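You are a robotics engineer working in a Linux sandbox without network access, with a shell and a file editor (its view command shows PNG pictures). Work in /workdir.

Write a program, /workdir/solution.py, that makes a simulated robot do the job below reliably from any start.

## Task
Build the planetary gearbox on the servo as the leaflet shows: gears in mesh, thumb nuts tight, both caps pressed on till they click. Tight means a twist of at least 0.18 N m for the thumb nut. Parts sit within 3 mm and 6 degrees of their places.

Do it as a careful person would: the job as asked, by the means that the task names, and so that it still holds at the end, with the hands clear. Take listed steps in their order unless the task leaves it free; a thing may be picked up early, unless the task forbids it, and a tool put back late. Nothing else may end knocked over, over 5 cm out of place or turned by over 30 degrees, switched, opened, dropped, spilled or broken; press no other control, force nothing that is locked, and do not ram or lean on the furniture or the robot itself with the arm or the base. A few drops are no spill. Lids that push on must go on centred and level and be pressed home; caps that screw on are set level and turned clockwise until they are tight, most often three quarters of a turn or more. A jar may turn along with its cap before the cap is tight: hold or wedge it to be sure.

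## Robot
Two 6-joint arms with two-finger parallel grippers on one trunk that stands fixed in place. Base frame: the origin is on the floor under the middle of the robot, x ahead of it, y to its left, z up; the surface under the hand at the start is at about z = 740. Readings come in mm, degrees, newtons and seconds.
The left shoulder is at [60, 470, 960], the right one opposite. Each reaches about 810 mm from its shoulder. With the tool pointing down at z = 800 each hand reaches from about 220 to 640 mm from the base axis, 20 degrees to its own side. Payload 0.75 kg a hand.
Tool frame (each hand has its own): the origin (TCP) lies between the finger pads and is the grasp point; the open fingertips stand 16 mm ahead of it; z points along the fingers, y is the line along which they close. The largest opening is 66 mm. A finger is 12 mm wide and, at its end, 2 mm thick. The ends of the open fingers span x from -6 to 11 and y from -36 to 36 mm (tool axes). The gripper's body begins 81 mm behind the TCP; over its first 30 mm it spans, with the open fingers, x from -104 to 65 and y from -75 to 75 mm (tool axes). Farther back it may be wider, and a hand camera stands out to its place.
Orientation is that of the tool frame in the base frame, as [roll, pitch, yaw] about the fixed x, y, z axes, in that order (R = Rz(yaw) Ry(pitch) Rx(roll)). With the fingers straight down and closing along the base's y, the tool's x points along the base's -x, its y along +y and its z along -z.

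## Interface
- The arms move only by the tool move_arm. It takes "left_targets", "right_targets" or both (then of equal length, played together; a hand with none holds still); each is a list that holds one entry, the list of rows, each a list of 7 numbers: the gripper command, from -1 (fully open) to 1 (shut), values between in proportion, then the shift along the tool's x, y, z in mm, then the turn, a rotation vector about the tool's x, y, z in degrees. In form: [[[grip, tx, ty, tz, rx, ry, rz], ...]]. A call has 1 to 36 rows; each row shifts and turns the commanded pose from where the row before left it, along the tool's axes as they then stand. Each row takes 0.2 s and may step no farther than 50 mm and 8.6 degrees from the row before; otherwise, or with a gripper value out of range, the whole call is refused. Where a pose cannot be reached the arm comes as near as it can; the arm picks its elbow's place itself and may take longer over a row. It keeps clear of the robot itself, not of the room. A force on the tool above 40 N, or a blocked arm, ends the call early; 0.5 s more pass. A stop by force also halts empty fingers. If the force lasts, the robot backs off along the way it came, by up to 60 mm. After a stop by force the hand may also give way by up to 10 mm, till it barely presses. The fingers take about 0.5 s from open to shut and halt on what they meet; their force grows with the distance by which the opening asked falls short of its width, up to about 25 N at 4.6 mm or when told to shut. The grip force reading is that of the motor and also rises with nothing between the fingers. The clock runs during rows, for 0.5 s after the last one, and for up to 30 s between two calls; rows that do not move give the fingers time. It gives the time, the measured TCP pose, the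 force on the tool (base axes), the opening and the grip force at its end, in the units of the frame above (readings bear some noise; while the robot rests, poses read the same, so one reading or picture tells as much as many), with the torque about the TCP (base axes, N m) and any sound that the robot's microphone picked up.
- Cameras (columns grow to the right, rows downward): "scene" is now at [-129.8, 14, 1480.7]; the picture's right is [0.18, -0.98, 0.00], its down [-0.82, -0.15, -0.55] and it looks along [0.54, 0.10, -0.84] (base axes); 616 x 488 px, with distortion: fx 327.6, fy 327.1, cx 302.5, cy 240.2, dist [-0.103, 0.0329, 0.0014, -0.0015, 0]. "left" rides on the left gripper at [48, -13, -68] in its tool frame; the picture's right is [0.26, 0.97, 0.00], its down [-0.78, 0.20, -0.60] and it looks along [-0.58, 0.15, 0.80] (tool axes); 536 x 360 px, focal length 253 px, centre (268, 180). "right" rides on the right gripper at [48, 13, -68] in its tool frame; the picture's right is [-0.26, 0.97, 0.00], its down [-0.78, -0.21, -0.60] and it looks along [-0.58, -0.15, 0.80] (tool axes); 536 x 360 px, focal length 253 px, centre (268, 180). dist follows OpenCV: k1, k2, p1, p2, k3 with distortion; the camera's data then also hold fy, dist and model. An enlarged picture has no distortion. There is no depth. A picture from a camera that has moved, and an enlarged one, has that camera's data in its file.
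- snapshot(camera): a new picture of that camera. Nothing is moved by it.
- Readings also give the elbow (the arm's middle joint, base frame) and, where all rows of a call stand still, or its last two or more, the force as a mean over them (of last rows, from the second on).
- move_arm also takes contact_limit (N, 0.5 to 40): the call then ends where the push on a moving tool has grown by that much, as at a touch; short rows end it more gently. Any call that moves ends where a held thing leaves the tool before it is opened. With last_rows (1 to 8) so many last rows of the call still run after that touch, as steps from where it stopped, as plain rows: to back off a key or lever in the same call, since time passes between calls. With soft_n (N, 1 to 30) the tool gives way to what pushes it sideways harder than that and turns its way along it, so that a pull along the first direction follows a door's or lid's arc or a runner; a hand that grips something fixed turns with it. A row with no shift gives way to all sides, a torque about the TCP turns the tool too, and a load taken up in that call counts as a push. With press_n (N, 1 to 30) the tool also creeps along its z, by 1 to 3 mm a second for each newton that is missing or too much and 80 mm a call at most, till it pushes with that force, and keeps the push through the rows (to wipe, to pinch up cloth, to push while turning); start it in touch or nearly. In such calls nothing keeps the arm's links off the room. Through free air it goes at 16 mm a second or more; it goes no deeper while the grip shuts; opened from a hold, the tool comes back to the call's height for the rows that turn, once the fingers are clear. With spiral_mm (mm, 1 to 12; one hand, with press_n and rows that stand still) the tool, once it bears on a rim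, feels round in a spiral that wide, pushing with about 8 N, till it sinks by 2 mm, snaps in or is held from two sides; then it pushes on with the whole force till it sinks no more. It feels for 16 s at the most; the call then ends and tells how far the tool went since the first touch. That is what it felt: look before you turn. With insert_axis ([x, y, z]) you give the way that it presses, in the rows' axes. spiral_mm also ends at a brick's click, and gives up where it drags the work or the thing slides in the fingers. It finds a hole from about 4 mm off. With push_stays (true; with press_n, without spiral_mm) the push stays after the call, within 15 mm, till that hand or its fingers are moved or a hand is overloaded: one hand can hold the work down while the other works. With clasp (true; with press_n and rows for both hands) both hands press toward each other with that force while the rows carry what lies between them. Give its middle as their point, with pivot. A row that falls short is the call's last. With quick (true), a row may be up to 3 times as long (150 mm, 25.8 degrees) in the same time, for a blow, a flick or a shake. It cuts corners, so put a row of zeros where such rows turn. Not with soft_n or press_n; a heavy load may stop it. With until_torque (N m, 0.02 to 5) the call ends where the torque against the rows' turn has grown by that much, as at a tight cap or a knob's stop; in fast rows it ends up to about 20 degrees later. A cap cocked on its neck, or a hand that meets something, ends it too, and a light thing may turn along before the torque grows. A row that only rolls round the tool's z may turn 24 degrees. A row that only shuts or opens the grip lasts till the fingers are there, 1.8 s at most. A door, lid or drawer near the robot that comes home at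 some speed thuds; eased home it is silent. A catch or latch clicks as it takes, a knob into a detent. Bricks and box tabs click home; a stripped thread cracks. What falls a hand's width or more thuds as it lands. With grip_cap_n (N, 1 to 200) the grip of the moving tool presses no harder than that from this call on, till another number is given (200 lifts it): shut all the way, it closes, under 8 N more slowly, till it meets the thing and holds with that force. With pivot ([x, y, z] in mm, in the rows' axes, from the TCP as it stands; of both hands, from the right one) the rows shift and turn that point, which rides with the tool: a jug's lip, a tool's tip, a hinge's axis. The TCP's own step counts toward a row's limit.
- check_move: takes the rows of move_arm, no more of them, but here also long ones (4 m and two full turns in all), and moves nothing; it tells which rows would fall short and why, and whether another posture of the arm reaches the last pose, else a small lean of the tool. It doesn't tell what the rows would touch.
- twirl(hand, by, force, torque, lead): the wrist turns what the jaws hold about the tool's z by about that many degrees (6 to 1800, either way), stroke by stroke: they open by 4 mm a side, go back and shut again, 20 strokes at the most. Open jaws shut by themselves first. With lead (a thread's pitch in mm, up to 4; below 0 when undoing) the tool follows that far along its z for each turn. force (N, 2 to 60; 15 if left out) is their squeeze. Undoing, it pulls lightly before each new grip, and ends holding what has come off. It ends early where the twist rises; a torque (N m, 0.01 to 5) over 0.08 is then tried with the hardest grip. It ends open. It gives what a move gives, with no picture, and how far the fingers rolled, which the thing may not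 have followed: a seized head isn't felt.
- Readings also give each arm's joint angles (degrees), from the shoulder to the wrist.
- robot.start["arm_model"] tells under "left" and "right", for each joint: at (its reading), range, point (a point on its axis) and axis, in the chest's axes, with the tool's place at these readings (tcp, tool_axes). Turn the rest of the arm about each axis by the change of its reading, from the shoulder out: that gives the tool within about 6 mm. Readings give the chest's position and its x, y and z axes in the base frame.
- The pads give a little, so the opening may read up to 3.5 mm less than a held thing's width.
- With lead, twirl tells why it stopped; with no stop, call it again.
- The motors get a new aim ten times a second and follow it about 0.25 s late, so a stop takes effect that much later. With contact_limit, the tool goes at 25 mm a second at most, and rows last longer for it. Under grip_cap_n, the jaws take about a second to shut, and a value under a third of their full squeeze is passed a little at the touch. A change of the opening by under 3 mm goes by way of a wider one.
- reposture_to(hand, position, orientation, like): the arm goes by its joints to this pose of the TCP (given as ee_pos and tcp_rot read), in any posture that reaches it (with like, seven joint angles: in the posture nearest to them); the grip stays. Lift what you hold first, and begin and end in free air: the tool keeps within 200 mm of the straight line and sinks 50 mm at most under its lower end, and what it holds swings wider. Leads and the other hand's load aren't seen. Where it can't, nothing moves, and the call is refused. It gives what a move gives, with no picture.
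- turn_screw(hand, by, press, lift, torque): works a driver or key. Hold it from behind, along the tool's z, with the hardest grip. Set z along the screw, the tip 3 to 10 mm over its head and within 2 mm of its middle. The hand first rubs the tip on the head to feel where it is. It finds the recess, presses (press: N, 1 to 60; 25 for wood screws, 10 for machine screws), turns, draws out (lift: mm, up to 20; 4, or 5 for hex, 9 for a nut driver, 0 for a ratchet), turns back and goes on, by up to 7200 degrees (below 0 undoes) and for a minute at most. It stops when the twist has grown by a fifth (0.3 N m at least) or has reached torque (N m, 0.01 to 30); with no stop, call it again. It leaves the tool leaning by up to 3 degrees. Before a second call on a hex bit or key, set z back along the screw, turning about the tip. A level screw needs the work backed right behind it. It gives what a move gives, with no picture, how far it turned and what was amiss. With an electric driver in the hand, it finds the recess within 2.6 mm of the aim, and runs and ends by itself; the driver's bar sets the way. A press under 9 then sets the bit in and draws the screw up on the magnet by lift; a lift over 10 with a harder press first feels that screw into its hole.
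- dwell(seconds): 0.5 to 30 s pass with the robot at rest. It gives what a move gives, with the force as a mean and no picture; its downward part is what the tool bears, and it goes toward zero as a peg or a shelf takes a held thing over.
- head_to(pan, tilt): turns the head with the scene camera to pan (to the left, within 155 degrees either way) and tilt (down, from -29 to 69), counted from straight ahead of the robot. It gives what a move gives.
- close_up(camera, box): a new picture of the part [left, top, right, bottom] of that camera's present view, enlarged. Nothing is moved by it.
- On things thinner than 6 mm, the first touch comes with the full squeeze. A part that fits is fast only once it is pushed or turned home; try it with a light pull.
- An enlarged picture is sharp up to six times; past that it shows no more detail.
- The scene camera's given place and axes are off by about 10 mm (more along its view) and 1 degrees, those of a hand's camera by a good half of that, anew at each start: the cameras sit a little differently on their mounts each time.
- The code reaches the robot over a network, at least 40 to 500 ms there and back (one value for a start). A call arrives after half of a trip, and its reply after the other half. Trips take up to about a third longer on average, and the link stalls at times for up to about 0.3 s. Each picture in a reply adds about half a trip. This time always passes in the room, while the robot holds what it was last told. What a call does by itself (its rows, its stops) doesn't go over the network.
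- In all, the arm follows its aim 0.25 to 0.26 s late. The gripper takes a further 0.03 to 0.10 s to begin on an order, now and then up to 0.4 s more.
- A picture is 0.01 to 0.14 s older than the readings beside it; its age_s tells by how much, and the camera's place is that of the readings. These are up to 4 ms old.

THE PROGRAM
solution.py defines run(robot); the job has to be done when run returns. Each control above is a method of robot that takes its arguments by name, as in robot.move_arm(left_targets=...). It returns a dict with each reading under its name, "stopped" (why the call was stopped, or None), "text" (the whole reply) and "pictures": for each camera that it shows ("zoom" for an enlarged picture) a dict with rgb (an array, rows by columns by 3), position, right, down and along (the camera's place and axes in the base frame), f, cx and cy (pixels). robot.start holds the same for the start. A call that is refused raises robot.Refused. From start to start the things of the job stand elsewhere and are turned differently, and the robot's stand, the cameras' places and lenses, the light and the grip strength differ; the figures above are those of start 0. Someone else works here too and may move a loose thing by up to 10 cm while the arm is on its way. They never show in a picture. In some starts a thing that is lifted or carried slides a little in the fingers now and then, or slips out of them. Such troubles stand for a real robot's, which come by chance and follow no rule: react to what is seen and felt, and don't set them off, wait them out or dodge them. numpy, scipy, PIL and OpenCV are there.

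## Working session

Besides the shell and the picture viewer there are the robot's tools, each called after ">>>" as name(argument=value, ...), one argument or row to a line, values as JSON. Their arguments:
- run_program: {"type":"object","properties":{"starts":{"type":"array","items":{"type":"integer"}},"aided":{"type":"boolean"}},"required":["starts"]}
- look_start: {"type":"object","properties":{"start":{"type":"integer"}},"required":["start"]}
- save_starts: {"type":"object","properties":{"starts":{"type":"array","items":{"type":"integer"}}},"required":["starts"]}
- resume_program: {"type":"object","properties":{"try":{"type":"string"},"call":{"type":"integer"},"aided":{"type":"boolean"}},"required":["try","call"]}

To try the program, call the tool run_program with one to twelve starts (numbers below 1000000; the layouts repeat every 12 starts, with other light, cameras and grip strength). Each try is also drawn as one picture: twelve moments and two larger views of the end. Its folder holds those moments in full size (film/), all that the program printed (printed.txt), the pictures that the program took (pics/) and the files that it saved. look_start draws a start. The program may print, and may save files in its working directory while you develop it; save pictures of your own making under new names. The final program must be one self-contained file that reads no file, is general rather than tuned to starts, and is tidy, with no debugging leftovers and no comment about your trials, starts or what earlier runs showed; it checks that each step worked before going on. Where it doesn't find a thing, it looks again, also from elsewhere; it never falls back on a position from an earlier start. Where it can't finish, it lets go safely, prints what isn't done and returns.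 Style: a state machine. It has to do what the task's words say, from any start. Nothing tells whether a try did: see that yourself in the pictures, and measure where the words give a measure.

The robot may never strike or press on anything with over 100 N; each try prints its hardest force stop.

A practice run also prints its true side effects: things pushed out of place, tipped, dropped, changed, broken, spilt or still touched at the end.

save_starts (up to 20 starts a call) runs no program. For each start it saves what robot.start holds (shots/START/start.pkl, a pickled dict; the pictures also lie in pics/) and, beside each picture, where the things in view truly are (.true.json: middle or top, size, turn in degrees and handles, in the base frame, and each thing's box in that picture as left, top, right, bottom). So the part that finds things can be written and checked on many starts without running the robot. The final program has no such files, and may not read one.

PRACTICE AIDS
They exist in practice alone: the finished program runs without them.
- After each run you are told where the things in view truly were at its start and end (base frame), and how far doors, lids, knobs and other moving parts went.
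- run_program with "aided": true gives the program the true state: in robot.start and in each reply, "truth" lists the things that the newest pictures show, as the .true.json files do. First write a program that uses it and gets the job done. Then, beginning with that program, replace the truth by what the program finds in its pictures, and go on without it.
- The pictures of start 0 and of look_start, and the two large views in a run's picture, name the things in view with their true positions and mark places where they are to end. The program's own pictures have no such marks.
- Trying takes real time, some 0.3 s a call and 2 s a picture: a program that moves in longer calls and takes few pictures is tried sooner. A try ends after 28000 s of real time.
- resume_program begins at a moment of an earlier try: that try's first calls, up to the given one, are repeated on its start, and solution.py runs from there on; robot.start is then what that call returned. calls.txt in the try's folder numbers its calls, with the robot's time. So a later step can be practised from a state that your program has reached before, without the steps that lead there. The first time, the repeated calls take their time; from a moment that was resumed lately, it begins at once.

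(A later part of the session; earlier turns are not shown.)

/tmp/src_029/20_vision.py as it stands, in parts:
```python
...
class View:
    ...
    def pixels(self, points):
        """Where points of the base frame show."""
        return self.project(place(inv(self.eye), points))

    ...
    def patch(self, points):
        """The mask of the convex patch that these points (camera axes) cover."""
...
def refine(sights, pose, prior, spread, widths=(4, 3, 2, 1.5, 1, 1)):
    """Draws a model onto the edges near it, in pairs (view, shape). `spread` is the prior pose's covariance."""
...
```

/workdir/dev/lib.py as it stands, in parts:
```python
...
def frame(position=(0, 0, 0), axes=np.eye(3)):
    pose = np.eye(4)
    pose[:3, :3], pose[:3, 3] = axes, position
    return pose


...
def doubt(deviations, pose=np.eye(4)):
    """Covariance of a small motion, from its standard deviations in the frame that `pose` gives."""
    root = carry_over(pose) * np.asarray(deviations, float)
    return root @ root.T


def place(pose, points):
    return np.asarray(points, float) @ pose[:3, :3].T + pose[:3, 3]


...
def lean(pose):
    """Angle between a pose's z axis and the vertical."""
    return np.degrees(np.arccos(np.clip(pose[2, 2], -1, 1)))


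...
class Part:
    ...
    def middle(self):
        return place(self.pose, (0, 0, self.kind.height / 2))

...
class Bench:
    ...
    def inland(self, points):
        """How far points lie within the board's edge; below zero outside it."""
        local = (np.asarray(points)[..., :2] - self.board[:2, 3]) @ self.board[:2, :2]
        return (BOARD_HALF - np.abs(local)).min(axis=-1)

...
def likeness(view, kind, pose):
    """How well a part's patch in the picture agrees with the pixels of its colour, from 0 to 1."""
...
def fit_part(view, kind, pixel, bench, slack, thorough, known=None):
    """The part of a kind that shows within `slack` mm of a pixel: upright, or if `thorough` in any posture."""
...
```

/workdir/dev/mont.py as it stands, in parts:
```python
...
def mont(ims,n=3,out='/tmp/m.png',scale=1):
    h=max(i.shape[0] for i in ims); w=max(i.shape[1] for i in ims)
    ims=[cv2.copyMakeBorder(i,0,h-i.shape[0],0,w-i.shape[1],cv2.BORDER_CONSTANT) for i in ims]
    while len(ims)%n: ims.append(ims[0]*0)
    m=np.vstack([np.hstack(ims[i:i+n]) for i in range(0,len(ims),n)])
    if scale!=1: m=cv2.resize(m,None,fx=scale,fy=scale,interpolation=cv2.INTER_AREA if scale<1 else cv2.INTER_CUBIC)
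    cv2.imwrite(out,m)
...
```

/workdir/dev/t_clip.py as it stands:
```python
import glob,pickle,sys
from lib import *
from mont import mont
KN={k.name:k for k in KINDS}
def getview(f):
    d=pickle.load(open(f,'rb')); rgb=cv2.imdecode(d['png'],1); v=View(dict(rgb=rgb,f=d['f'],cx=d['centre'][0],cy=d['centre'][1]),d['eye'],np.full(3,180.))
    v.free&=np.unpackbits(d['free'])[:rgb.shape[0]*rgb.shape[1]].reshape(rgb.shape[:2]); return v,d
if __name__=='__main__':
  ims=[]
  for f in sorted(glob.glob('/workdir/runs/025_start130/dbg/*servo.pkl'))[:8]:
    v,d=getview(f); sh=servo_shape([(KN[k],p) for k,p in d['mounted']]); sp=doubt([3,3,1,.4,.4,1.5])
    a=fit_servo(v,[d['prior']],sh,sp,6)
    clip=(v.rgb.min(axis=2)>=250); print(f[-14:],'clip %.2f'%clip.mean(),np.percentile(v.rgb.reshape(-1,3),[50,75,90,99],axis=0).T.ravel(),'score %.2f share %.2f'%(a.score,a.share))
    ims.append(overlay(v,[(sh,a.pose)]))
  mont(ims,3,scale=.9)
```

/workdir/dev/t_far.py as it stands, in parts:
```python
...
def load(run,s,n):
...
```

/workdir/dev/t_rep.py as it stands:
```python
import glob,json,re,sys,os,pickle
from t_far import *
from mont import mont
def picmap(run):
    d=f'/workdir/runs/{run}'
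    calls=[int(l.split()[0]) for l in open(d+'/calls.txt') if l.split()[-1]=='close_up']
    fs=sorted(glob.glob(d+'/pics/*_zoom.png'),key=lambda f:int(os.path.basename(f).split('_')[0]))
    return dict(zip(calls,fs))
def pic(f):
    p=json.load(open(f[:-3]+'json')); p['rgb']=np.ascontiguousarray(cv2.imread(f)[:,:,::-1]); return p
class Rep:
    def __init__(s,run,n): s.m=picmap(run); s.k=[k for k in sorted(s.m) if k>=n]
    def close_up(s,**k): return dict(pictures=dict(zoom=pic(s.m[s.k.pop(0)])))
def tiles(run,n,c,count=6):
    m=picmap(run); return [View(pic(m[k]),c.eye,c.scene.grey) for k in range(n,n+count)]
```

```bash
cd /workdir/dev; cat src/80_cell*
```

```text
# ---------------------------------------------------------------- seeing and handling parts

HEAD_PAN, HEAD_TILT = 10, 50
PARKS = {"left": np.array([330.0, 480.0, 1000.0]), "right": np.array([330.0, -400.0, 1000.0])}
TILES = [(x, y) for x in (350, 620) for y in (380, 100, -180)]


class Load:
    """A part in a hand, with its pose in the tool's frame."""

    def __init__(self, kind, pose, width):
        self.kind, self.pose, self.width = kind, pose, width

    @property
    def straight(self):
        """Whether its axis lies along the fingers, foot first."""
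        return self.pose[2, 2] < -0.96


class Cell:
    """The robot, what it knows of the scene, and the steps that move loose parts about."""

    def __init__(self, robot):
        self.robot = robot
        self.arms = self.left, self.right = Arm(robot, "left"), Arm(robot, "right")
        self.scene = Camera(robot, "scene", robot.start["pictures"]["scene"])
        self.eye = self.servo = self.bench = self.lost = None
        self.mounted, self.parts, self.ghosts, self.failures, self.reserved = [], [], [], [], []

    def missing(self, kind):
        """How many parts of a kind are not yet on the servo."""
        return kind.count - sum(other is kind for other, _ in self.mounted)

    def likeliest(self, kind):
        """The surest sightings of a kind, no more than there can be loose parts of it."""
        return sorted((part for part in self.parts if part.kind is kind), key=lambda part: -part.score)[:self.missing(kind)]

    def nearer_arm(self, point):
        return min(self.arms, key=lambda arm: arm.distance(point))

    def reach(self, part):
        return self.nearer_arm(part.middle).distance(part.middle)

    def clutter(self, without=None):
        return [post for part in self.parts if part is not without for post in bulk(part)]

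    def space(self, without=None):
        return Space(self.bench, servo_bulk(self.servo) + self.clutter(without))

    def space_round(self, part):
        """What a hand must keep clear of to take a part."""
        servo = servo_pieces(self.servo, self.mounted) if part.aboard else servo_bulk(self.servo)
        return Space(self.bench, servo + self.clutter(part), self.failures)

    # getting to know the scene

    def calibrate(self):
        """Finds the servo, then the errors of cameras and joints from pictures of it and of the fingers."""
        fingers = {}
        for arm in self.arms:
            arm.synchronise()
            sights = []
            for width in (26, OPEN_WIDTH):
                arm.jaws(width)
                view = arm.camera.look(arm.mount, (0, 0, -6), 14 + 0.3 * width)
                sights.insert(0, (view, Fingers(arm.width)))
            fingers[arm] = fit_fingers(sights, arm.mount)
            log("fingers", fingers[arm].score)  #D
            arm.move(arm.stance(PARKS[arm.side]))
        self.robot.head_to(pan=HEAD_PAN, tilt=HEAD_TILT)
        self.eye = camera_pose(self.robot.snapshot(camera="scene")["pictures"]["scene"])
        shape = servo_shape()
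        view, close, fit = self.find_servo(TABLE_HEIGHT + BOARD_THICKNESS, 20)
        servo = self.eye @ fit.pose
        self.scene.grey = view.grey = plate_colour(close, servo)
        calibration = Calibration(self.arms, self.eye, frame(servo[:3, 3], rot("z", bearing(servo[:3, 0]))), fit)
        for arm in self.arms:
            calibration.add_fingers(arm, fingers[arm])
        calibration.solve()
        for arm in self.arms:
            greys = []
            for pose in viewpoints(arm, calibration.servo[:3, 3] + (0, 0, 55), 7 if arm is self.left else 5):
                arm.move(pose)
                near = arm.look(calibration.servo[:3, 3] + (0, 0, 55), 125)
                seen = [inv(near.eye) @ calibration.servo @ frame(axes=rot("z", yaw)) for yaw in (-4, 0, 4)]
                fit = fit_servo(near, [near.eye @ scaled(pose, factor) for pose in seen for factor in (0.95, 1, 1.05)],
                                shape, doubt([30, 30, 30, 5, 5, 5]), 45)
                log("view", fit.score, fit.share)  #D
                if fit.score > 0.36:
                    calibration.add_servo(arm, arm.joints, fit)
                    greys.append(plate_colour(near, near.eye @ fit.pose))
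            arm.camera.grey = np.median(greys, axis=0)
            arm.move(arm.stance(PARKS[arm.side]))
        misses = calibration.solve()
        log("calibration", misses.round(1), calibration.values[12:], calibration.servo[:3, 3])  #D
        self.eye = view.eye = calibration.eye
        self.servo = calibration.servo
        self.bench = Bench(view, self.servo)

    def find_servo(self, height, slack):
        """Searches the bench for the servo with the scene camera. Returns a wide view, a close one and the fit in that."""
        shape = servo_shape(self.mounted)
        view = self.scene.look(self.eye, (480, 100, height), 400)
        seeds = [frame((x, y, height), rot("z", yaw)) for x in (400, 520, 640) for y in range(-120, 361, 120) for yaw in range(0, 120, 20)]
        servo = self.eye @ fit_servo(view, seeds, shape, doubt([40, 40, 0.4 * slack, 1, 1, 15]), 80).pose
        close = self.scene.look(self.eye, servo[:3, 3] + (0, 0, 45), 120)
        fit = fit_servo(close, [servo @ frame(axes=rot("z", yaw)) for yaw in range(-60, 60, 6)], shape,
                        doubt([40, 40, slack, 0.1 * slack, 0.1 * slack, 10]), 15)
        log("find servo", fit.score, fit.share, (self.eye @ fit.pose)[:3, 3], bearing((self.eye @ fit.pose)[:3, 0]))  #D
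        if fit.score < 0.3:
            raise Trouble("the servo is not to be seen")
        return view, close, fit

    def track_servo(self):
        """Notes where the servo stands, if it has been moved."""
        view = self.scene.look(self.eye, self.servo[:3, 3] + (0, 0, 45), 120)
        self.servo[2, 3] = self.bench.top
        fit = fit_servo(view, [self.servo], servo_shape(self.mounted), doubt([5, 5, 2, 0.5, 0.5, 3]), 5)
        log("track servo", fit.score, fit.share, gap(self.servo, self.eye @ fit.pose))  #D
        if fit.score < 0.45 or norm(gap(self.servo, self.eye @ fit.pose)[:2]) > 5:
            servo = self.eye @ self.find_servo(self.bench.top, 2)[2].pose
            yaw = bearing(self.servo[:3, 0]) + wrap(bearing(servo[:3, 0]) - bearing(self.servo[:3, 0]), 120)
            self.servo = frame((*servo[:2, 3], self.bench.top), rot("z", yaw))

    def park(self, arm):
        if norm(arm.tool[:3, 3] - PARKS[arm.side]) > 40:
            self.travel(arm, arm.stance(PARKS[arm.side]))

    def servo_hull(self):
        top = max([PLATE_TOP] + [z + kind.height for kind, (_, _, z) in self.mounted])
        return place(self.servo, drum((67, 0), (SERVO_RADIUS, 38), (SERVO_RADIUS, top)))

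    def mask_servo(self, view):
        view.blank(place(inv(view.eye), self.servo_hull()), 2)

    def survey(self):
        """Looks over the whole bench for loose parts; those that the servo hides are kept in mind."""
        for arm in self.arms:
            self.park(arm)
        self.track_servo()
        self.bench.track(self.scene.look(self.eye, (480, 100, self.bench.top), 400), 8, 50)
        found = []
        for x, y in TILES:
            view = self.scene.look(self.eye, (x, y, self.bench.top), 170)
            self.mask_servo(view)
            found += [part for kind in KINDS if self.missing(kind) for part in spot_parts(view, kind, self.bench)]
        found = sift(self.discount(found), self.eye[:3, 3], 0.2)
        shade = cv2.convexHull(view.pixels(self.servo_hull()).astype(np.float32))
        for old in self.parts:
            again = [part for part in found if part.kind is old.kind and part.apart(old.middle) < 18]
            hidden_by_servo = cv2.pointPolygonTest(shade, view.pixels(old.middle[None])[0].tolist(), True) > -8
            if old.inspected if again else hidden_by_servo:
                found = [part for part in found if part not in again] + [old]
        self.parts = found
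        self.parts = [part for part in found if part.score > 0.45 or part in self.likeliest(part.kind) and self.reach(part) < 730]
        log("survey", *["%s%s %.2f;" % (p.kind.name[:7], p.middle.round(), p.score) for p in self.parts])  #D

    def discount(self, parts):
        """Lowers the score of parts that a closer look has failed to find before."""
        for part in parts:
            part.score *= 0.6 ** sum(ghost.kind is part.kind and ghost.apart(part.middle) < 12 for ghost in self.ghosts)
        return parts

    def mask_mounted(self, view, kind):
        for point in [point for other, point in self.mounted if other is kind]:
            for piece in kind.pieces:
                view.blank(place(inv(view.eye) @ self.servo @ frame(point), piece), 1)

    def hunt(self, kind):
        """Looks from two sides for a part that has fallen on the servo."""
        arm, found = self.left, []
        levels = np.arange(PLATE_TOP, self.servo_hull()[:, 2].max() - self.servo[2, 3] + 10, 16) + min(kind.radius, kind.height) / 2
        middles = place(self.servo, [(*polar(radius, angle), level) for level in levels
                                     for radius, angle in [(0, 0)] + [(48, angle) for angle in range(0, 360, 60)]])
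        for roll in (-75, 75):
            self.travel(arm, arm.within_reach(arm.stance(place(self.servo, (0, 0, 185)), 0, roll) @ frame((25, 0, 0))))
            self.see_servo(arm, (0, 0, 60), 5)
            view = arm.look(place(self.servo, (0, 0, 60)), 85)
            self.mask_mounted(view, kind)
            found.append(fit_fallen(view, kind, middles, 30))
            shot("hunt", view, [(kind.shape, inv(view.eye) @ found[-1].pose)], kind=kind.name, servo=self.servo, mounted=[(k.name, p) for k, p in self.mounted], truth=truth())  #D
            log("hunt", found[-1].score, found[-1].evidence, found[-1].middle, lean(found[-1].pose), truth(kind.name))  #D
        best = max(self.discount(found), key=lambda part: part.score)
        best.aboard = best.apart(self.servo[:3, 3]) < SERVO_RADIUS + 5 and best.middle[2] > self.servo[2, 3] + PLATE_TOP
        if best.aboard and best.score > (0.42 if norm(found[0].middle - found[1].middle) < 9 else 0.62):
            self.parts = [part for part in self.parts if not part.aboard] + [best]

    def lookouts(self, offset):
        """Arms and tool poses from which their cameras see behind the servo, then the whole bench."""
        for angle in (-30, 30):
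            side = bearing(self.servo[:3, 3] - self.eye[:3, 3]) + angle + offset / 4
            point = self.servo[:3, 3] + np.r_[polar(125, side), 190]
            roll = np.clip(wrap(side + 180 - bearing(point - self.left.shoulder)), -150, 150)
            yield self.left, self.left.within_reach(self.left.stance(point, 15, roll))
        for x, y in itertools.product((NEAR_EDGE, 340, 500, 660), (420, 220, 20, -180)):
            point = np.array([x, y + offset, self.bench.top])
            arm = self.nearer_arm(point)
            near = x == NEAR_EDGE and arm.distance(point) < 400
            short = -40 if near else max(90, arm.distance(point) - 560)
            yield arm, arm.stance(point + np.r_[polar(-short, bearing(point - arm.shoulder)), 190], -25 if near else 10)

    def sweep(self, kind, offset):
        """Looks for a part with the hands' cameras, from places `offset` mm to the side. Tells whether one was found."""
        known, found = [part for part in self.parts if part.kind is not kind], []
        for arm, pose in self.lookouts(offset):
            arm.grip = -1
            self.travel(arm, pose)
            view = arm.look()
            self.mask_servo(view)
            seen = sift(known + self.discount(spot_parts(view, kind, self.bench, True)), view.eye[:3, 3], 0.3)
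            found += [part for part in seen if part.kind is kind and self.reach(part) < 790
                      and view.usable(view.pixels(place(part.pose, kind.hull))).mean() > 0.6]
            shot("sweep", view, [(kind.shape, inv(view.eye) @ part.pose) for part in found], kind=kind.name)  #D
            log("sweep", pose[:3, 3], [(part.middle.round(), round(part.score, 2)) for part in found])  #D
            if any(part.score > 0.55 for part in found):
                break
        self.parts += sorted(found, key=lambda part: -part.score)[:1]
        return bool(found)

    # moving about

    def outline(self, arm):
        """The points of a hand and its load, in the tool's frame."""
        points = hand_points(arm.width)
        return np.vstack([points, place(arm.held.pose, arm.held.kind.hull)]) if arm.held else points

    def travel(self, arm, goal, space=None):
        other = self.right if arm is self.left else self.left
        if norm(goal[:3, 3] - PARKS[arm.side]) > 1:
            self.park(other)
        arm.synchronise()
        stops = way(arm, arm.tool, goal, space or self.space(), self.outline(arm))
        if stops is None:
            raise Trouble("there is no clear way for the hand")
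        arm.move(*stops, step=30 if arm.held else 45)

    def withdraw(self, arm):
        """Lifts a hand clear of things, and notes whether its load is still there."""
        if arm.held and abs(arm.width - arm.held.width) > 6:
            arm.held, self.lost = None, arm.held.kind
        if not arm.held and arm.width < OPEN_WIDTH - 10:
            arm.jaws(arm.width + 8)
        arm.relax()
        low = place(arm.tool, self.outline(arm))[:, 2].min()
        top = self.bench.top + (112 if norm(arm.tool[:2, 3] - self.servo[:2, 3]) < 100 else 45)
        if low < top:
            arm.move(arm.within_reach(raised(arm.tool, top - low)), step=8)

    def inspect(self, arm, part):
        """Looks at a part from close by and notes its pose. Tells whether it is there."""
        kind = part.kind
        view = arm.look(part.middle, kind.radius + 28)
        known = part.pose if part.inspected or part.aboard else None
        if part.aboard:
            self.mask_mounted(view, kind)
            seen = fit_fallen(view, kind, [part.middle], 12, known)
        else:
            self.mask_servo(view)
            seen = fit_part(view, kind, view.pixels(part.middle[None])[0], self.bench, 20, True, known)
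        if kind is SLEEVE and lean(seen.pose) > 60 and seen.pose[:3, 2] @ part.pose[:3, 2] < 0:
            seen.pose = seen.overturned
        shot("part", view, [(kind.shape, inv(view.eye) @ seen.pose)], kind=kind.name, prior=part.pose, known=known, truth=truth(kind.name))  #D
        log("inspect", kind.name, seen.score, "moved", seen.middle - part.middle, "lean", lean(seen.pose), "z", seen.pose[2, 3] - self.bench.top, *[t for t in truth(kind.name) if seen.apart(np.array(t[1])) < 25])  #D
        if seen.score > 0.38:
            part.pose = seen.pose if lean(seen.pose) > 3 else levelled(seen.pose)
            part.score, part.inspected = seen.score, True
        return seen.score > 0.38

    def pick(self, grasp):
        """Takes a part and lifts it."""
        arm, part = grasp.arm, grasp.part
        part.pose = grasp.part_pose
        arm.grip = 1 - 2 * grasp.opening / OPEN_WIDTH
        self.travel(arm, grasp.backed(HOVER), self.space_round(part) if part.aboard else None)
        if not self.inspect(arm, part):
            self.parts.remove(part)
            self.ghosts.append(part)
            raise Trouble(f"the {part.kind.name} is not where it was seen")
        planned, grasp = grasp, Grasp(arm, part, grasp.yaw, grasp.tilt)
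        change = gap(planned.pose, grasp.pose)
        crowded = planned.cost + 20 < grasp.assess(self.space_round(part)) < np.inf
        turned = planned.part_pose[:3, 2] @ part.pose[:3, 2] < 0.9 or grasp.waist != planned.waist
        if norm(change[:3]) > 6 or norm(change[3:]) > 6 or turned or crowded or not arm.reaches(grasp.pose, -2):
            raise Rethink(f"the {part.kind.name} lies otherwise than it seemed")
        self.failures.append(grasp.pose)
        self.close_on(grasp)
        self.failures.pop()
        self.parts.remove(part)
        arm.move(arm.within_reach(grasp.backed(HOVER)), step=12)
        if part.aboard:
            self.withdraw(arm)

    def close_on(self, grasp):
        """Goes down over a part and grips it."""
        arm, part = grasp.arm, grasp.part
        depth = place(part.pose, part.kind.hull)[:, 2].max() - place(grasp.pose, FINGERTIP)[2]
        above = arm.within_reach(grasp.backed(depth + 7))
        arm.move(above)
        arm.settle(above, 2, 3)
        arm.move(grasp.pose, step=5, ease=2)
        arm.settle(grasp.pose, 2.5 if part.aboard else 1.0 if part.kind is NUT else 1.4, 3.0 if part.aboard else 1.0)
        arm.jaws(0)
        log("gripped", arm.width, arm.reply[arm.side + "_grasp_force"], gap(grasp.pose, arm.tool))  #D
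        if not -6 < arm.width - grasp.waist < 2:
            arm.jaws(grasp.opening)
            part.inspected = False
            raise Trouble(f"the fingers missed the {part.kind.name}")
        pose = inv(arm.tool) @ part.pose
        pose[1, 3] = (inv(grasp.pose) @ part.pose)[1, 3]
        arm.held = Load(part.kind, pose, arm.width)

    def see_load(self, arm):
        """Measures how the held part sits in the fingers."""
        load = arm.held
        kind = load.kind
        view = arm.look(place(arm.tool @ load.pose, (0, 0, kind.height / 2)), kind.radius + 14)
        grip = frame(place(inv(load.pose), (0, 0, 12)), load.pose[:3, :3].T)
        prior = inv(arm.mount) @ load.pose
        if kind is RING:
            spread, slides = doubt([1.5, 0.5, 0.7, 0.7, 2, 2], grip), [0]
        else:
            spread, slides = doubt([2, 0.5, 2, 1, 3, 3], grip), [-3, 0, 3]
        fit = search(view, kind.shape, [prior @ frame((0, 0, slide)) for slide in slides], spread, 6)[0]
        if fit.score < 0.62:
            slips = [grip @ nudge([0, 0, slide, 0, swing, 0]) @ inv(grip) for slide in range(-3, 13, 3) for swing in range(-40, 41, 8)]
            fit = max(fit, search(view, kind.shape, [prior @ slip for slip in slips], spread, 10, 6)[0], key=lambda fit: fit.evidence)
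        shot("load", view, [(kind.shape, fit.pose)], kind=kind.name, prior=prior, mount=arm.mount, width=arm.width)  #D
        log("load", fit.score, fit.share, "shift", carry_over(inv(grip)) @ gap(prior, fit.pose), "pose", (arm.mount @ fit.pose)[:3, 2:].T.ravel())  #D
        if kind is COVER:
            fit = respun(view, fit.pose)
        if fit.score < 0.4:
            raise Trouble(f"the {kind.name} does not show in the fingers")
        load.pose = arm.mount @ fit.pose

    def see_servo(self, arm, point, slack=3.0):
        """Measures the servo's pose as this hand's camera sees it near a point of it."""
        view = arm.look(place(self.servo, np.multiply(point, [0.5, 0.5, 0]) + [0, 0, 60]), 70)
        for piece in arm.held.kind.pieces if arm.held else ():
            view.blank(place(inv(arm.mount) @ arm.held.pose, piece))
        self.servo[2, 3] = self.bench.top
        shape, spread = servo_shape(self.mounted), doubt([slack, slack, 1, 0.4, 0.4, slack / 2], frame(point))
        fit = fit_servo(view, [self.servo], shape, spread, 2 * slack)
        if fit.score < 0.5:
            turned = [self.servo @ frame(axes=rot("z", yaw)) for yaw in range(-24, 25, 4)]
            fit = max(fit, fit_servo(view, turned, shape, 4 * spread, 25), key=lambda fit: fit.evidence)
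        turned = [view.eye @ fit.pose @ frame(axes=rot("z", yaw)) for yaw in range(-30, 31, 2)]
        fit = max(fit, fit_servo(view, turned, shape, spread, 3), key=lambda found: found.evidence + 12 * (found is fit))
        shot("servo", view, [(shape, fit.pose)], prior=self.servo, mounted=[(k.name, p) for k, p in self.mounted])  #D
        log("servo", fit.score, fit.share, "shift", carry_over(frame(-np.array(point))) @ gap(self.servo, view.eye @ fit.pose))  #D
        if fit.score < 0.32:
            raise Trouble("the servo is not where it was")
        self.servo = levelled(view.eye @ fit.pose @ frame(point)) @ frame(-np.array(point))

    def spots(self, part):
        """Level places in the left arm's reach where a part could stand, and the room that other parts leave there."""
        radius = part.kind.radius + 6 * (lean(part.pose) > OVERTURNED)
        grid = np.array([(x, y, 0.0) for x in range(230, 640, 12) for y in range(-120, 461, 12)])
        grid[:, 2], inland = self.bench.level(grid), self.bench.inland(grid)
        reach = norm(grid[:, :2] - self.left.shoulder[:2], axis=1)
        keep = ((inland > radius + 8) | (inland < -radius - 10)) & (self.bench.clear(grid) > 18 + radius / 2)
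        keep &= (reach > 260) & (reach < 562)
        for centre, width in [(self.servo[:3, 3], SERVO_RADIUS + 22)] + self.reserved:
            keep &= norm(grid[:, :2] - centre[:2], axis=1) > width + max(radius, 14) + 4
        grid = grid[keep]
        rooms = [norm(grid[:, :2] - other.middle[:2], axis=1) - other.kind.radius - radius for other in self.parts if other is not part]
        return grid, np.array(rooms + [np.full(len(grid), 99.0)])

    def landing(self, arm, part, grip, start):
        """The cost and the tool's pose for standing a part, held at the pose `grip`, in a free place; or None."""
        space, (spots, rooms) = self.space(part), self.spots(part)
        spots, room = spots[rooms.min(axis=0) > 10], rooms.min(axis=0)[rooms.min(axis=0) > 10]
        costs = 0.02 * norm(spots - start[:3, 3], axis=1) + 0.25 * np.maximum(36 - room, 0)
        points, roll, foot = hand_points(part.kind.waist + 12), arm.solve(start)[5], footing(part.kind, grip)
        laid, chosen, found = release(part.kind, grip) >= 90, [], []
        for k in np.argsort(costs):
            if len(chosen) < 24 and arm.distance(spots[k]) < 720 and all(norm(spots[k] - spot) > 30 for spot in chosen):
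                poses = [frame(spots[k], rot("z", yaw)) @ inv(foot) for yaw in range(0, 360, 15)]
                poses = [(max(awkwardness(arm, pose), awkwardness(arm, backed(pose, HOVER))), pose) for pose in poses]
                poses = [(cost + costs[k] + max(space.crowding(backed(pose, back), points) for back in (0, 25, HOVER))
                          + 0.01 * abs(arm.solve(pose)[5] - roll)
                          + (0.6 * righting(self.left, Part(part.kind, pose @ grip), space) if laid else 0), pose)
                         for cost, pose in poses if cost < np.inf]
                found += poses
                chosen += [spots[k]] * bool(poses)
        points = np.vstack([points, place(grip, part.kind.hull)])
        for cost, pose in sorted(found, key=lambda option: option[0])[:30]:
            if cost < WORST_GRASP and way(arm, raised(start, 40 * part.aboard), backed(pose, 24), space, points):
                return cost, pose
        return None

    def plan_ferry(self, part):
        """The best grasp, of either arm, with which a part can be stood in a free place."""
        space, best = self.space_round(part), None
        options = [grasp for arm in self.arms for grasp in grasps(arm, part, space)]
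        tried = []
        for grasp in sorted(options, key=lambda grasp: grasp.cost):
            if best and grasp.cost + 6 > best[0] or tried.count((grasp.arm, grasp.tilt)) > 1:
                continue
            tried.append((grasp.arm, grasp.tilt))
            landing = self.landing(grasp.arm, part, grasp.grip, grasp.backed(HOVER))
            if landing and (not best or grasp.cost + landing[0] < best[0]):
                best = grasp.cost + landing[0], grasp
        return best

    def squatters(self, arm, part):
        """The loose parts that must go for an arm to have a place to stand a part in. That place is reserved."""
        spots, rooms = self.spots(part)
        far = norm(spots[:, :2] - arm.shoulder[:2], axis=1) > 640
        best = np.argmin((rooms < 20).sum(axis=0) + 9 * far + 0.002 * norm(spots - part.middle, axis=1))
        self.reserved.append((spots[best], part.kind.radius + 20))
        return [other for other, room in zip((other for other in self.parts if other is not part), rooms) if room[best] < 20]

    def hindrances(self, part):
        """The loose parts that keep a part from being moved, and whether the servo does."""
        for arm in self.arms:
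            others = grasps(arm, part, self.space_round(part)) and self.squatters(arm, part)
            if others:
                return others, False
        spaces = [(other, Space(self.bench, bulk(other))) for other in self.parts if other is not part]
        servo, options = Space(self.bench, [] if part.aboard else servo_bulk(self.servo)), []
        for grasp in [grasp for arm in self.arms for grasp in grasps(arm, part, Space(self.bench, []))[:80]]:
            points = grasp.sweep()
            others, barred = [other for other, space in spaces if space.gap_to_things(points) < 5], servo.gap_to_things(points) < 5
            if others or barred:
                options.append((grasp.cost + 12 * len(others) + 30 * barred, others, barred))
        return min(options, key=lambda option: option[0])[1:] if options else ([], False)

    def put_down(self, arm):
        """Stands the held part in a free place."""
        load = arm.held
        part = Part(load.kind, arm.tool @ load.pose)
        landing = self.landing(arm, part, load.pose, arm.tool)
        if not landing:
            raise Trouble(f"there is no place for the {load.kind.name}")
        spot = landing[1] @ footing(load.kind, load.pose)
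        log("landing", landing[0], spot[:3, 3], arm.solve(landing[1]))  #D
        self.travel(arm, backed(landing[1], 24))
        self.see_load(arm)
        foot = footing(load.kind, load.pose)
        goal = frame(spot[:3, 3], levelled(arm.tool @ foot)[:3, :3]) @ inv(foot)
        if norm(gap(landing[1], goal)[3:]) > 8:
            raise Rethink(f"the {load.kind.name} has shifted in the fingers")
        arm.move(raised(goal, 6))
        arm.settle(raised(goal, 6), 3, 2, 2)
        arm.move(raised(goal, -2), step=2)
        log("put down", gap(goal, arm.tool), arm.force)  #D
        part.pose = raised(arm.tool, spot[2, 3] - (arm.tool @ foot)[2, 3]) @ load.pose
        if release(load.kind, load.pose) < 90:
            part.pose = frame(spot[:3, 3], rot("z", bearing(part.pose[:3, 0])))
        if arm.force[2] > 10:
            arm.relax()
        arm.jaws(load.width + 13)
        arm.held = None
        self.parts.append(part)
        arm.move(arm.within_reach(backed(arm.tool, HOVER)), step=15)
```

```bash
cd /workdir/dev; cat t_nut.py; cat t_lying.py; cat t_far.py; ls ../runs/031_start122/dbg | head -80; cat py.sh
```

```text
from t_lying import *
if __name__=='__main__':
  ims=[]
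  for name,c,v,d,k,t,mid in cases(lambda k,t,d:k is NUT and (t and t[2]>8)):
    t0=time.time()
    p=fit_fallen(v,k,[mid],12,d['known']) if mid[2]>785 else fit_part(v,k,v.pixels(mid[None])[0],c.bench,20,True,d['known'])
    f=refine([(v,k.shape)],inv(v.eye)@p.pose,inv(v.eye)@p.pose,doubt([.1]*6),(1,))
    fl=inv(v.eye)@p.pose@frame((0,0,19),rot('y',180)); g=refine([(v,k.shape)],fl,fl,doubt([2,2,2,3,3,3],frame((0,0,9.5))))
    print(name,t[2],'lean %.0f score %.2f edge %.2f ev %.0f like %.2f | flip edge %.2f ev %.0f like %.2f'%(lean(p.pose),p.score,f.score,f.evidence,likeness(v,k,f.pose),g.score,g.evidence,likeness(v,k,g.pose)),'%.1fs'%(time.time()-t0))
    im=overlay(v,[(k.shape,inv(v.eye)@p.pose)]); cv2.putText(im,name[2:].replace('start','').replace('/dbg','')+' %.2f'%p.score,(4,24),0,.9,(0,255,255),2); ims.append(im)
  mont(ims,5,scale=.55)
from t_rep import *
from t_clip import getview,KN
def cases(pred):
    for run in sorted(glob.glob('/workdir/runs/02[5789]_start*')+glob.glob('/workdir/runs/03*_start*')):
        cks=sorted(int(os.path.basename(f)[:-4]) for f in glob.glob(run+'/ck/*.pkl'))
        for f in sorted(glob.glob(run+'/dbg/*_part.pkl')):
            d=pickle.load(open(f,'rb'))
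            if 'truth' not in d or 'prior' not in d: continue
            k=KN[d['kind']]; mid=place(d['prior'],(0,0,k.height/2))
            t=[t for t in d['truth'] if np.hypot(*(np.array(t[1])-mid)[:2])<30]
            t=min(t,key=lambda t:norm(np.array(t[1])-mid)) if t else None
            if pred(k,t,d):
                n=int(os.path.basename(f)[:4]); r,s=os.path.basename(run).split('_start')
                c=load(r,s,max(x for x in cks if x<n)); v,_=getview(f)
                arm=min(c.arms,key=lambda a:0 if c.grasp and c.grasp.arm is a else 1); v.grey=arm.camera.grey
                yield f[14:-9],c,v,d,k,t,mid
if __name__=='__main__':
  ims=[]
  for name,c,v,d,k,t,mid in cases(lambda k,t,d:(t and t[2]>8) or (not t and k is not ENCODER)):
    if mid[2]>785: continue
    t0=time.time(); p=fit_part(v,k,v.pixels(mid[None])[0],c.bench,20,True,d['known'])
    f=refine([(v,k.shape)],inv(v.eye)@p.pose,inv(v.eye)@p.pose,doubt([.1]*6),(1,))
    print(name,k.name[:8],t and t[2],'lean %.0f score %.2f edge %.2f like %.2f'%(lean(p.pose),p.score,f.score,likeness(v,k,f.pose)),'%.1fs'%(time.time()-t0))
    im=overlay(v,[(k.shape,inv(v.eye)@p.pose)]); cv2.putText(im,name[2:].replace('start','').replace('/dbg','')+' %.2f'%p.score,(4,24),0,.9,(0,255,255),2); ims.append(im)
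  mont(ims,6,scale=.5)
import sys,time
from lib import *
def load(run,s,n):
    c,tag=restore(None,f'/workdir/runs/{run}_start{s}/ck/{n}.pkl')
    for k,v in dict(lost=None,tows=0,brought=False,failures=[]).items():
        if not hasattr(c,k): setattr(c,k,v)
    for a in c.arms: a.out_of_step=False
    if c.home is not None and np.shape(c.home)!=(4,4): c.home=frame(c.home,c.servo[:3,:3])
    for p in c.parts+c.ghosts:
        if not hasattr(p,'aboard'): p.aboard=bool(p.apart(c.servo[:3,3])<SERVO_RADIUS+5 and p.middle[2]>c.servo[2,3]+PLATE_TOP)
    return c
def show(c,p):
    t=time.time(); plan=c.plan_ferry(p); t=time.time()-t
    print(' ',p.kind.name,p.middle.round(),'aboard' if p.aboard else '','lean',round(lean(p.pose)),'dist',[round(a.distance(p.middle)) for a in c.arms],'plan',plan and (round(plan[0]),plan[1].arm.side,plan[1].tilt,round(plan[1].cost),round(release(p.kind,plan[1].grip))),'%.1fs'%t)
    if not plan:
        t=time.time(); h=c.hindrances(p); free=[g for a in c.arms for g in grasps(a,p,Space(c.bench,[]))]
        print('     hindr',h and ([o.kind.name for o in h[0]],h[1]),'free',[(g.tilt,round(g.cost)) for g in free[:6]],'%.1fs'%(time.time()-t))
if __name__=='__main__':
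  for a in sys.argv[1:]:
    r,s,n,name=a.split(':'); c=load(r,s,n); print(a,'servo',c.servo[:3,3].round(),'seat',c.seat.kind.name)
    for p in c.parts:
        if name in p.kind.name and name or p.aboard: show(c,p)
0053_servo.jpg
0053_servo.pkl
0069_servo.jpg
0069_servo.pkl
0084_part.jpg
0084_part.pkl
0110_sweep.jpg
0110_sweep.pkl
0113_part.jpg
0113_part.pkl
0121_load.jpg
0121_load.pkl
0128_part.jpg
0128_part.pkl
0154_sweep.jpg
0154_sweep.pkl
0157_servo.jpg
0157_servo.pkl
0165_servo.jpg
0165_servo.pkl
0186_sweep.jpg
0186_sweep.pkl
0190_part.jpg
0190_part.pkl
0215_sweep.jpg
0215_sweep.pkl
0218_sweep.jpg
0218_sweep.pkl
0221_part.jpg
0221_part.pkl
0248_sweep.jpg
0248_sweep.pkl
0251_sweep.jpg
0251_sweep.pkl
0254_servo.jpg
0254_servo.pkl
0271_servo.jpg
0271_servo.pkl
0295_sweep.jpg
0295_sweep.pkl
0298_sweep.jpg
0298_sweep.pkl
0301_sweep.jpg
0301_sweep.pkl
0304_sweep.jpg
0304_sweep.pkl
0309_sweep.jpg
0309_sweep.pkl
0312_sweep.jpg
0312_sweep.pkl
0317_sweep.jpg
0317_sweep.pkl
0320_part.jpg
0320_part.pkl
0345_sweep.jpg
0345_sweep.pkl
0348_part.jpg
0348_part.pkl
0359_load.jpg
0359_load.pkl
0366_part.jpg
0366_part.pkl
0390_sweep.jpg
0390_sweep.pkl
0393_sweep.jpg
0393_sweep.pkl
0396_sweep.jpg
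0396_sweep.pkl
0399_sweep.jpg
0399_sweep.pkl
0402_sweep.jpg
0402_sweep.pkl
0407_sweep.jpg
0407_sweep.pkl
0412_sweep.jpg
0412_sweep.pkl
0415_part.jpg
0415_part.pkl
#!/bin/bash
cd /workdir/dev; PYTHONPATH=$PYTHONPATH:/workdir/dev python3 "$@"
```

```bash
cd /workdir/dev; python3 build.py lib; cat > t_lab.py <<'E'
from t_lying import *
run='/workdir/runs/031_start122'
cks=sorted(int(os.path.basename(f)[:-4]) for f in glob.glob(run+'/ck/*.pkl'))
for f in sorted(glob.glob(run+'/dbg/*_part.pkl')):
    d=pickle.load(open(f,'rb'))
    n=int(os.path.basename(f)[:4])
    c=load('031','122',max(x for x in cks if x<n)); v,_=getview(f)
    arm=min(c.arms,key=lambda a:0 if c.grasp and c.grasp.arm is a else 1); v.grey=arm.camera.grey
    k=KN[d['kind']]; mid=place(d['prior'],(0,0,k.height/2))
    p=fit_part(v,k,v.pixels(mid[None])[0],c.bench,20,True,d['known'])
    pose=inv(v.eye)@p.pose
    inside=np.bitwise_or.reduce([v.patch(place(pose,piece)) for piece in k.pieces])*v.free
    g=refine([(v,k.shape)],pose,pose,doubt([.1]*6),(1,))
    h=v.hsv()[inside>0] if callable(getattr(v,'hsv',None)) else None
    loc=(p.middle[:2]-c.bench.board[:2,3])@c.bench.board[:2,:2]
    print(n,k.name,p.middle.round(),'loc',loc.round(),'inland %.0f'%c.bench.inland(p.middle),'lean %.0f score %.2f edge %.2f like %.2f'%(lean(p.pose),p.score,g.score,likeness(v,k,pose)),[t[1:] for t in d['truth']])
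E
./py.sh t_lab.py; grep -n "def coloured" -B12 -A25 src/20_vision.py
```

```text
lib 2339 lines
84 thumb nut [296. 111. 746.] loc [-241.   -6.] inland -101 lean 1 score 0.65 edge 0.64 like 1.00 [([298.0, 115.0, 747.0], 0, -138.0), ([388.0, -243.0, 747.0], 0, -36.0)]
113 thumb nut [584. 188. 755.] loc [46. 74.] inland 94 lean 179 score 0.53 edge 0.65 like 0.67 [([586.0, 197.0, 756.0], 180, -173.0), ([388.0, -243.0, 747.0], 0, -36.0)]
128 thumb nut [306. 170. 754.] loc [-232.   53.] inland -92 lean 94 score 0.38 edge 0.70 like 0.29 [([307.0, 173.0, 753.0], 90, -1.0), ([388.0, -243.0, 747.0], 0, -36.0)]
190 thumb nut [653. 106. 752.] loc [124. -14.] inland 16 lean 90 score 0.26 edge 0.09 like 0.16 [([307.0, 173.0, 753.0], 90, -1.0), ([388.0, -243.0, 747.0], 0, -36.0)]
221 thumb nut [653. 154. 755.] loc [124.  35.] inland 16 lean 47 score 0.48 edge 0.66 like 0.54 [([307.0, 173.0, 753.0], 90, -1.0), ([388.0, -243.0, 747.0], 0, -36.0)]
320 thumb nut [722. 473. 752.] loc [188. 354.] inland -48 lean 90 score 0.23 edge 0.34 like 0.20 [([307.0, 173.0, 753.0], 90, -1.0), ([388.0, -243.0, 747.0], 0, -36.0)]
348 spacer sleeve [631.  86. 762.] loc [100. -34.] inland 40 lean 1 score 0.74 edge 0.86 like 0.73 [([474.0, -208.0, 755.0], 0, 129.0), ([633.0, 95.0, 764.0], 0, 75.0), ([320.0, -5.0, 755.0], 0, 150.0)]
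366 thumb nut [646. 113. 755.] loc [114.  -7.] inland 26 lean 179 score 0.00 edge 0.19 like 0.00 [([307.0, 173.0, 753.0], 90, -1.0), ([388.0, -243.0, 747.0], 0, -36.0)]
415 thumb nut [669. 480. 746.] loc [134. 361.] inland -46 lean 180 score 0.00 edge 0.09 like 0.00 [([307.0, 173.0, 753.0], 90, -1.0), ([388.0, -243.0, 747.0], 0, -36.0)]
89-    def project(self, points):
90-        return points[:, :2] / points[:, 2:] * self.f + self.centre
91-
92-    def pixels(self, points):
93-        """Where points of the base frame show."""
94-        return self.project(place(inv(self.eye), points))
95-
96-    def meet(self, pixel, height):
97-        """The point at a given height that a pixel shows."""
98-        ray = self.eye[:3, :3] @ np.r_[(pixel - self.centre) / self.f, 1]
99-        return self.eye[:3, 3] + ray * (height - self.eye[2, 3]) / min(ray[2], -0.05)
100-
101:    def coloured(self, colour):
102-        """The mask of pixels within one of some sets of ranges of hue, saturation and brightness."""
103-        if self._hsv is None:
104-            smooth = cv2.GaussianBlur(self.rgb.astype(np.float32), (0, 0), 0.7)
105-            self._hsv = cv2.cvtColor(smooth / self.grey.astype(np.float32), cv2.COLOR_RGB2HSV)
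106-            self._hsv[self._hsv[:, :, 0] > 320, 0] -= 360
107-        if colour not in self._masks:
108-            self._masks[colour] = np.bitwise_or.reduce([cv2.inRange(self._hsv, *ranges.T) for ranges in np.reshape(colour, (-1, 3, 2))]) // 255
109-        return self._masks[colour]
110-
111-    def patch(self, points):
112-        """The mask of the convex patch that these points (camera axes) cover."""
113-        ahead, behind = points[points[:, 2] >= 10], points[points[:, 2] < 10, None]
114-        if not len(ahead):
115-            return np.zeros_like(self.free)
116-        cuts = ahead + (behind - ahead) * (ahead[:, 2:] - 10) / (ahead[:, 2:] - behind[:, :, 2:])
117-        hull = cv2.convexHull(self.project(np.vstack([ahead, *cuts])).astype(np.int32))
118-        return cv2.fillConvexPoly(np.zeros_like(self.free), hull, 1)
119-
120-    def blank(self, points, margin=3):
121-        """Leaves out the patch that these points cover."""
122-        self.free[cv2.dilate(self.patch(points), disc(margin)) > 0] = 0
123-        self._slopes = None
124-
125-    def usable(self, pixels):
126-        inside = ((pixels > 2) & (pixels < self.size - 3)).all(axis=1)
```

```bash
cd /workdir/dev; cat > t_lab2.py <<'E'
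from t_lying import *
import json
ims=[]
for s in range(100,112):
    run=glob.glob(f'/workdir/runs/028_start*')
for run in sorted(glob.glob('/workdir/runs/028_start*')):
    cks=sorted(int(os.path.basename(f)[:-4]) for f in glob.glob(run+'/ck/*.pkl'))
    c=load('028',run.split('start')[1],cks[0])
    js=sorted(glob.glob(run+'/pics/*scene.png'))
    # first scene picture after head_to
    for f in js[1:3]:
        pass
    f=js[2]
    im=cv2.imread(f); j=json.load(open(f[:-4]+'.json')) if os.path.exists(f[:-4]+'.json') else None
    if not ims: print(js[:6],j)
    ims.append((c,im,j,run))
pickle.dump([(c.bench.board,c.eye,im,j,run) for c,im,j,run in ims],open('/tmp/lab.pkl','wb'))
E
./py.sh t_lab2.py
```

```text
Traceback (most recent call last):
  File "/workdir/dev/t_lab2.py", line 13, in <module>
    f=js[2]
      ~~^^^
IndexError: list index out of range
```

```bash
cd /workdir/; ls runs/028_start*/ | head -30; d=$(ls -d runs/028_start* | head -1); ls $d/pics | head -20; ls $d/pics | wc -l; ls $d/film; sed -n 1,88p dev/src/20_vision.py
```

```text
runs/028_start140/:
calls.txt
ck
dbg
film
film.png
log.txt
pics
printed.txt
replies.txt
solution.py

runs/028_start141/:
calls.txt
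ck
dbg
film
film.png
log.txt
pics
printed.txt
replies.txt
solution.py

runs/028_start142/:
calls.txt
ck
dbg
film
film.png
000_left.json
000_left.png
000_right.json
000_right.png
000_scene.json
000_scene.png
003_zoom.json
003_zoom.png
005_zoom.json
005_zoom.png
010_zoom.json
010_zoom.png
012_zoom.json
012_zoom.png
016_scene.json
016_scene.png
017_zoom.json
017_zoom.png
018_zoom.json
018_zoom.png
400
00_0s.png
01_49s.png
02_88s.png
03_147s.png
04_237s.png
05_368s.png
06_509s.png
07_705s.png
08_870s.png
09_1071s.png
10_1253s.png
11_1534s.png
# ---------------------------------------------------------------- fitting models to pictures

class Shape:
    """Upright bodies of revolution, given as (x, y, profile).

    A profile runs upward round the outside. Its rows hold radius, height and the weights of three
    kinds of edge: the rim as an outline, the rim as a crease, and the flank that starts there.
    """

    def __init__(self, bodies, blockers=(), spacing=0.8):
        self.bodies = [(np.array([x, y, 0.0]), np.array(profile, float)) for x, y, profile in bodies]
        self.solids = [(x, y, min(a[0], b[0]), a[1], b[1]) for x, y, profile in bodies
                       for a, b in zip(profile, profile[1:]) if b[1] > a[1] + 0.5 and min(a[0], b[0]) > 0.5]
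        self.solids += list(blockers)
        self.spacing = spacing

    def edges(self, eye):
        """Points, tangents and weights of the edges that an eye at this place sees."""
        found = []
        for centre, profile in self.bodies:
            found += self._lathe(centre, profile, eye - centre)
        points, tangents, weights = (np.concatenate(part) for part in zip(*found))
        keep = weights > 0
        keep[keep] = ~hidden(points[keep], eye, self.solids)
        return points[keep], tangents[keep], weights[keep]

    def _lathe(self, centre, profile, eye):
        runs = np.diff(profile[:, :2], axis=0)
        normals = runs[:, ::-1] * [1, -1] / norm(runs, axis=1)[:, None]
        for k, (r, z, outline, crease, flank) in enumerate(profile[:-1]):
            if k and (outline or crease):
                count = int(np.clip(2 * np.pi * r / self.spacing, 24, 240))
                angle = np.arange(count) * 2 * np.pi / count
                cos, sin = np.cos(angle), np.sin(angle)
                out, up = eye[0] * cos + eye[1] * sin - r, eye[2] - z
                before, after = (n[0] * out + n[1] * up > 0 for n in normals[k - 1:k + 1])
                convex = runs[k - 1, 0] * runs[k, 1] > runs[k - 1, 1] * runs[k, 0]
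                yield (centre + np.c_[r * cos, r * sin, np.full(count, z)], np.c_[-sin, cos, 0 * sin],
                       np.where(before & after, crease, outline * convex * (before ^ after)))
            if flank:
                grazing = (r - normals[k, 1] * (eye[2] - z) / normals[k, 0]) / np.hypot(*eye[:2])
                length = norm(runs[k])
                share = np.linspace(0, 1, int(length / self.spacing) + 4)[1:-1, None]
                for side in (-1, 1) if abs(grazing) < 1 else ():
                    angle = np.arctan2(eye[1], eye[0]) + side * np.arccos(grazing)
                    spread = np.array([[np.cos(angle), np.sin(angle), 0], [0, 0, 1]])
                    yield (centre + (profile[k, :2] + share * runs[k]) @ spread,
                           np.tile(runs[k] @ spread / length, (len(share), 1)), np.full(len(share), flank))


def hidden(points, eye, solids, skin=0.25):
    """Which points lie behind one of the upright cylinders (x, y, radius, bottom, top)."""
    if not len(solids):
        return np.zeros(len(points), bool)
    x, y, radius, bottom, top = np.array(solids, float).T[:, :, None]
    ray = eye - points
    dx, dy = points[:, 0] - x, points[:, 1] - y
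    a = ray[:, 0] ** 2 + ray[:, 1] ** 2
    b = dx * ray[:, 0] + dy * ray[:, 1]
    root = b * b - a * (dx * dx + dy * dy - (radius - skin) ** 2)
    half = np.sqrt(np.maximum(root, 0))
    low, high = (bottom + skin - points[:, 2]) / ray[:, 2], (top - skin - points[:, 2]) / ray[:, 2]
    enter = np.maximum(np.maximum((-b - half) / a, np.minimum(low, high)), 0)
    leave = np.minimum((-b + half) / a, np.maximum(low, high))
    return ((root > 0) & (leave > enter)).any(axis=0)


def disc(radius):
    return cv2.getStructuringElement(cv2.MORPH_ELLIPSE, (2 * int(radius) + 1,) * 2)


def drum(*rims):
    """Points round level circles, each given as (radius, height)."""
    return np.array([[*polar(radius, angle), height] for radius, height in rims for angle in range(0, 360, 15)])


class View:
    """A picture without distortion, the camera's pose (`eye`) and the colour that grey has in it."""

    def __init__(self, picture, eye, grey):
        self.rgb, self.eye, self.grey = picture["rgb"], eye, grey
        self.f = picture["f"]
        self.centre = np.array([picture["cx"], picture["cy"]])
        self.size = np.array(self.rgb.shape[1::-1])
        self.tone = np.log(cv2.GaussianBlur(self.rgb.astype(np.float32), (0, 0), 0.8) + 18)
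        self.free = np.ones(self.rgb.shape[:2], np.uint8)
        self._slopes, self._hsv, self._masks = None, None, {}
```

```bash
cd /workdir/dev; cat > t_lab2.py <<'E'
from t_lying import *
import json
ims=[]
for run in sorted(glob.glob('/workdir/runs/028_start*')):
    cks=sorted(int(os.path.basename(f)[:-4]) for f in glob.glob(run+'/ck/*.pkl'))
    c=load('028',run.split('start')[1],cks[0])
    f=run+'/pics/017_zoom.png'
    j=json.load(open(f[:-4]+'.json')); im=cv2.imread(f)
    if not ims: print(j)
    v=c.scene
    # the view's pose
    axes=np.array([j['right'],j['down'],j['along']]).T
    j0=json.load(open(run+'/pics/016_scene.json'))
    a0=np.array([j0['right'],j0['down'],j0['along']]).T
    eye=c.eye@frame(axes=a0.T@axes)
    g=np.array([(x,y,0) for x in range(170,-171,-1) for y in range(340,-341,-1)],float)
    P=place(inv(eye)@c.bench.board,g)
    px=(P[:,:2]/P[:,2:]*j['f']+[j['cx'],j['cy']]).reshape(341,681,2).astype(np.float32)
    ims.append(cv2.remap(im,px,None,cv2.INTER_LINEAR))
mont(ims,3,scale=.8)
E
./py.sh t_lab2.py
```

```text
{'position': [-121.5, 15.1, 1490.7], 'right': [0.174, -0.9847, 0.0], 'down': [-0.7534, -0.1332, -0.6439], 'along': [0.6341, 0.1121, -0.7651], 'f': 556.3, 'cx': 293.5, 'cy': 236.2, 'age_s': 0.091}Traceback (most recent call last):
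  File "/workdir/dev/t_lab2.py", line 15, in <module>
    eye=c.eye@frame(axes=a0.T@axes)
        ~~~~~^~~~~~~~~~~~~~~~~~~~~~
ValueError: matmul: Input operand 0 does not have enough dimensions (has 0, gufunc core with signature (n?,k),(k,m?)->(n?,m?) requires 1)
```

View /tmp/m.png

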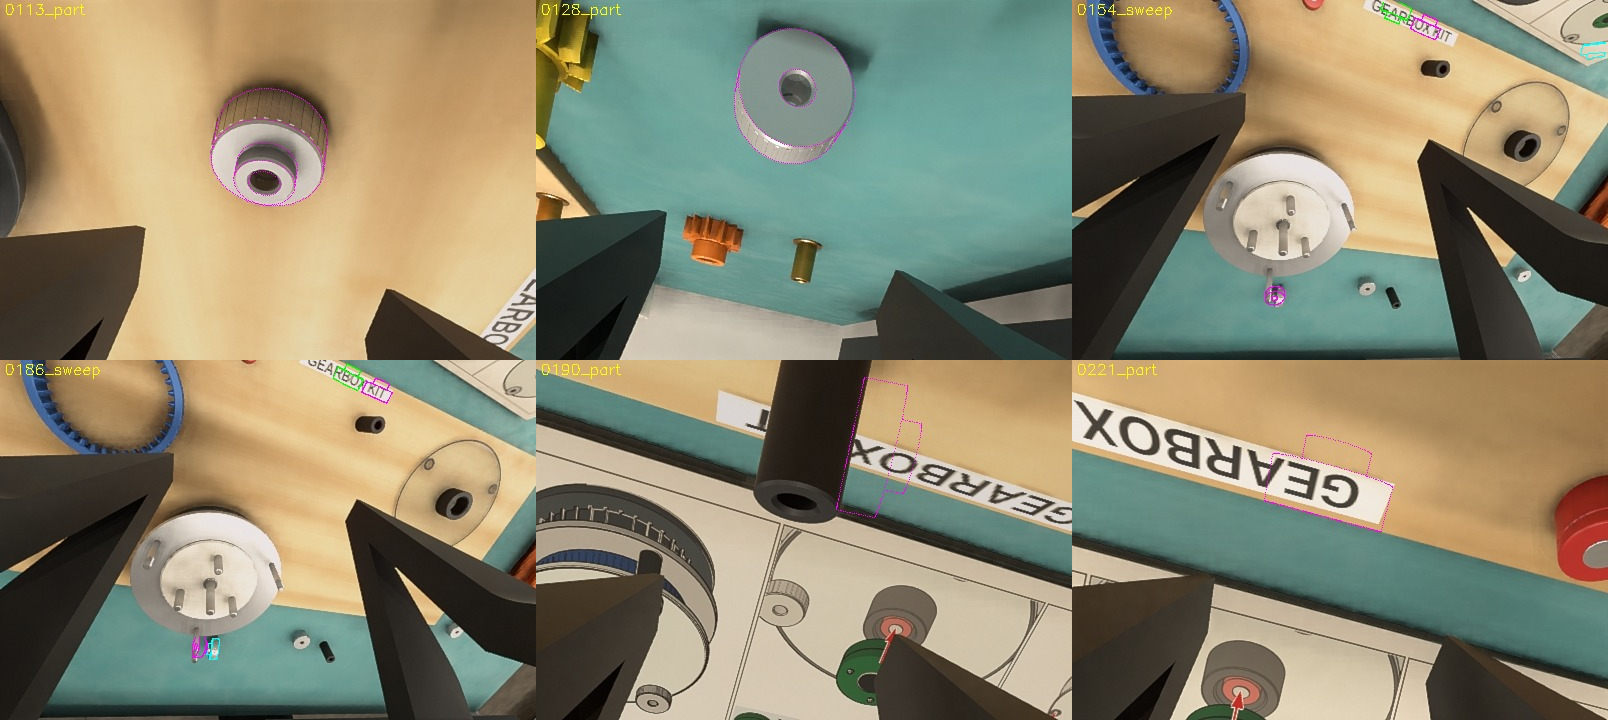

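```bash
cd /workdir/dev; sed -i "s/cks\[0\])/cks[1])/" t_lab2.py; ./py.sh t_lab2.py
```

```text
{'position': [-121.5, 15.1, 1490.7], 'right': [0.174, -0.9847, 0.0], 'down': [-0.7534, -0.1332, -0.6439], 'along': [0.6341, 0.1121, -0.7651], 'f': 556.3, 'cx': 293.5, 'cy': 236.2, 'age_s': 0.091}Traceback (most recent call last):
  File "/workdir/dev/t_lab2.py", line 8, in <module>
    j=json.load(open(f[:-4]+'.json')); im=cv2.imread(f)
                ~~~~^^^^^^^^^^^^^^^^
FileNotFoundError: [Errno 2] No such file or directory: '/workdir/runs/028_start141/pics/017_zoom.json'
```

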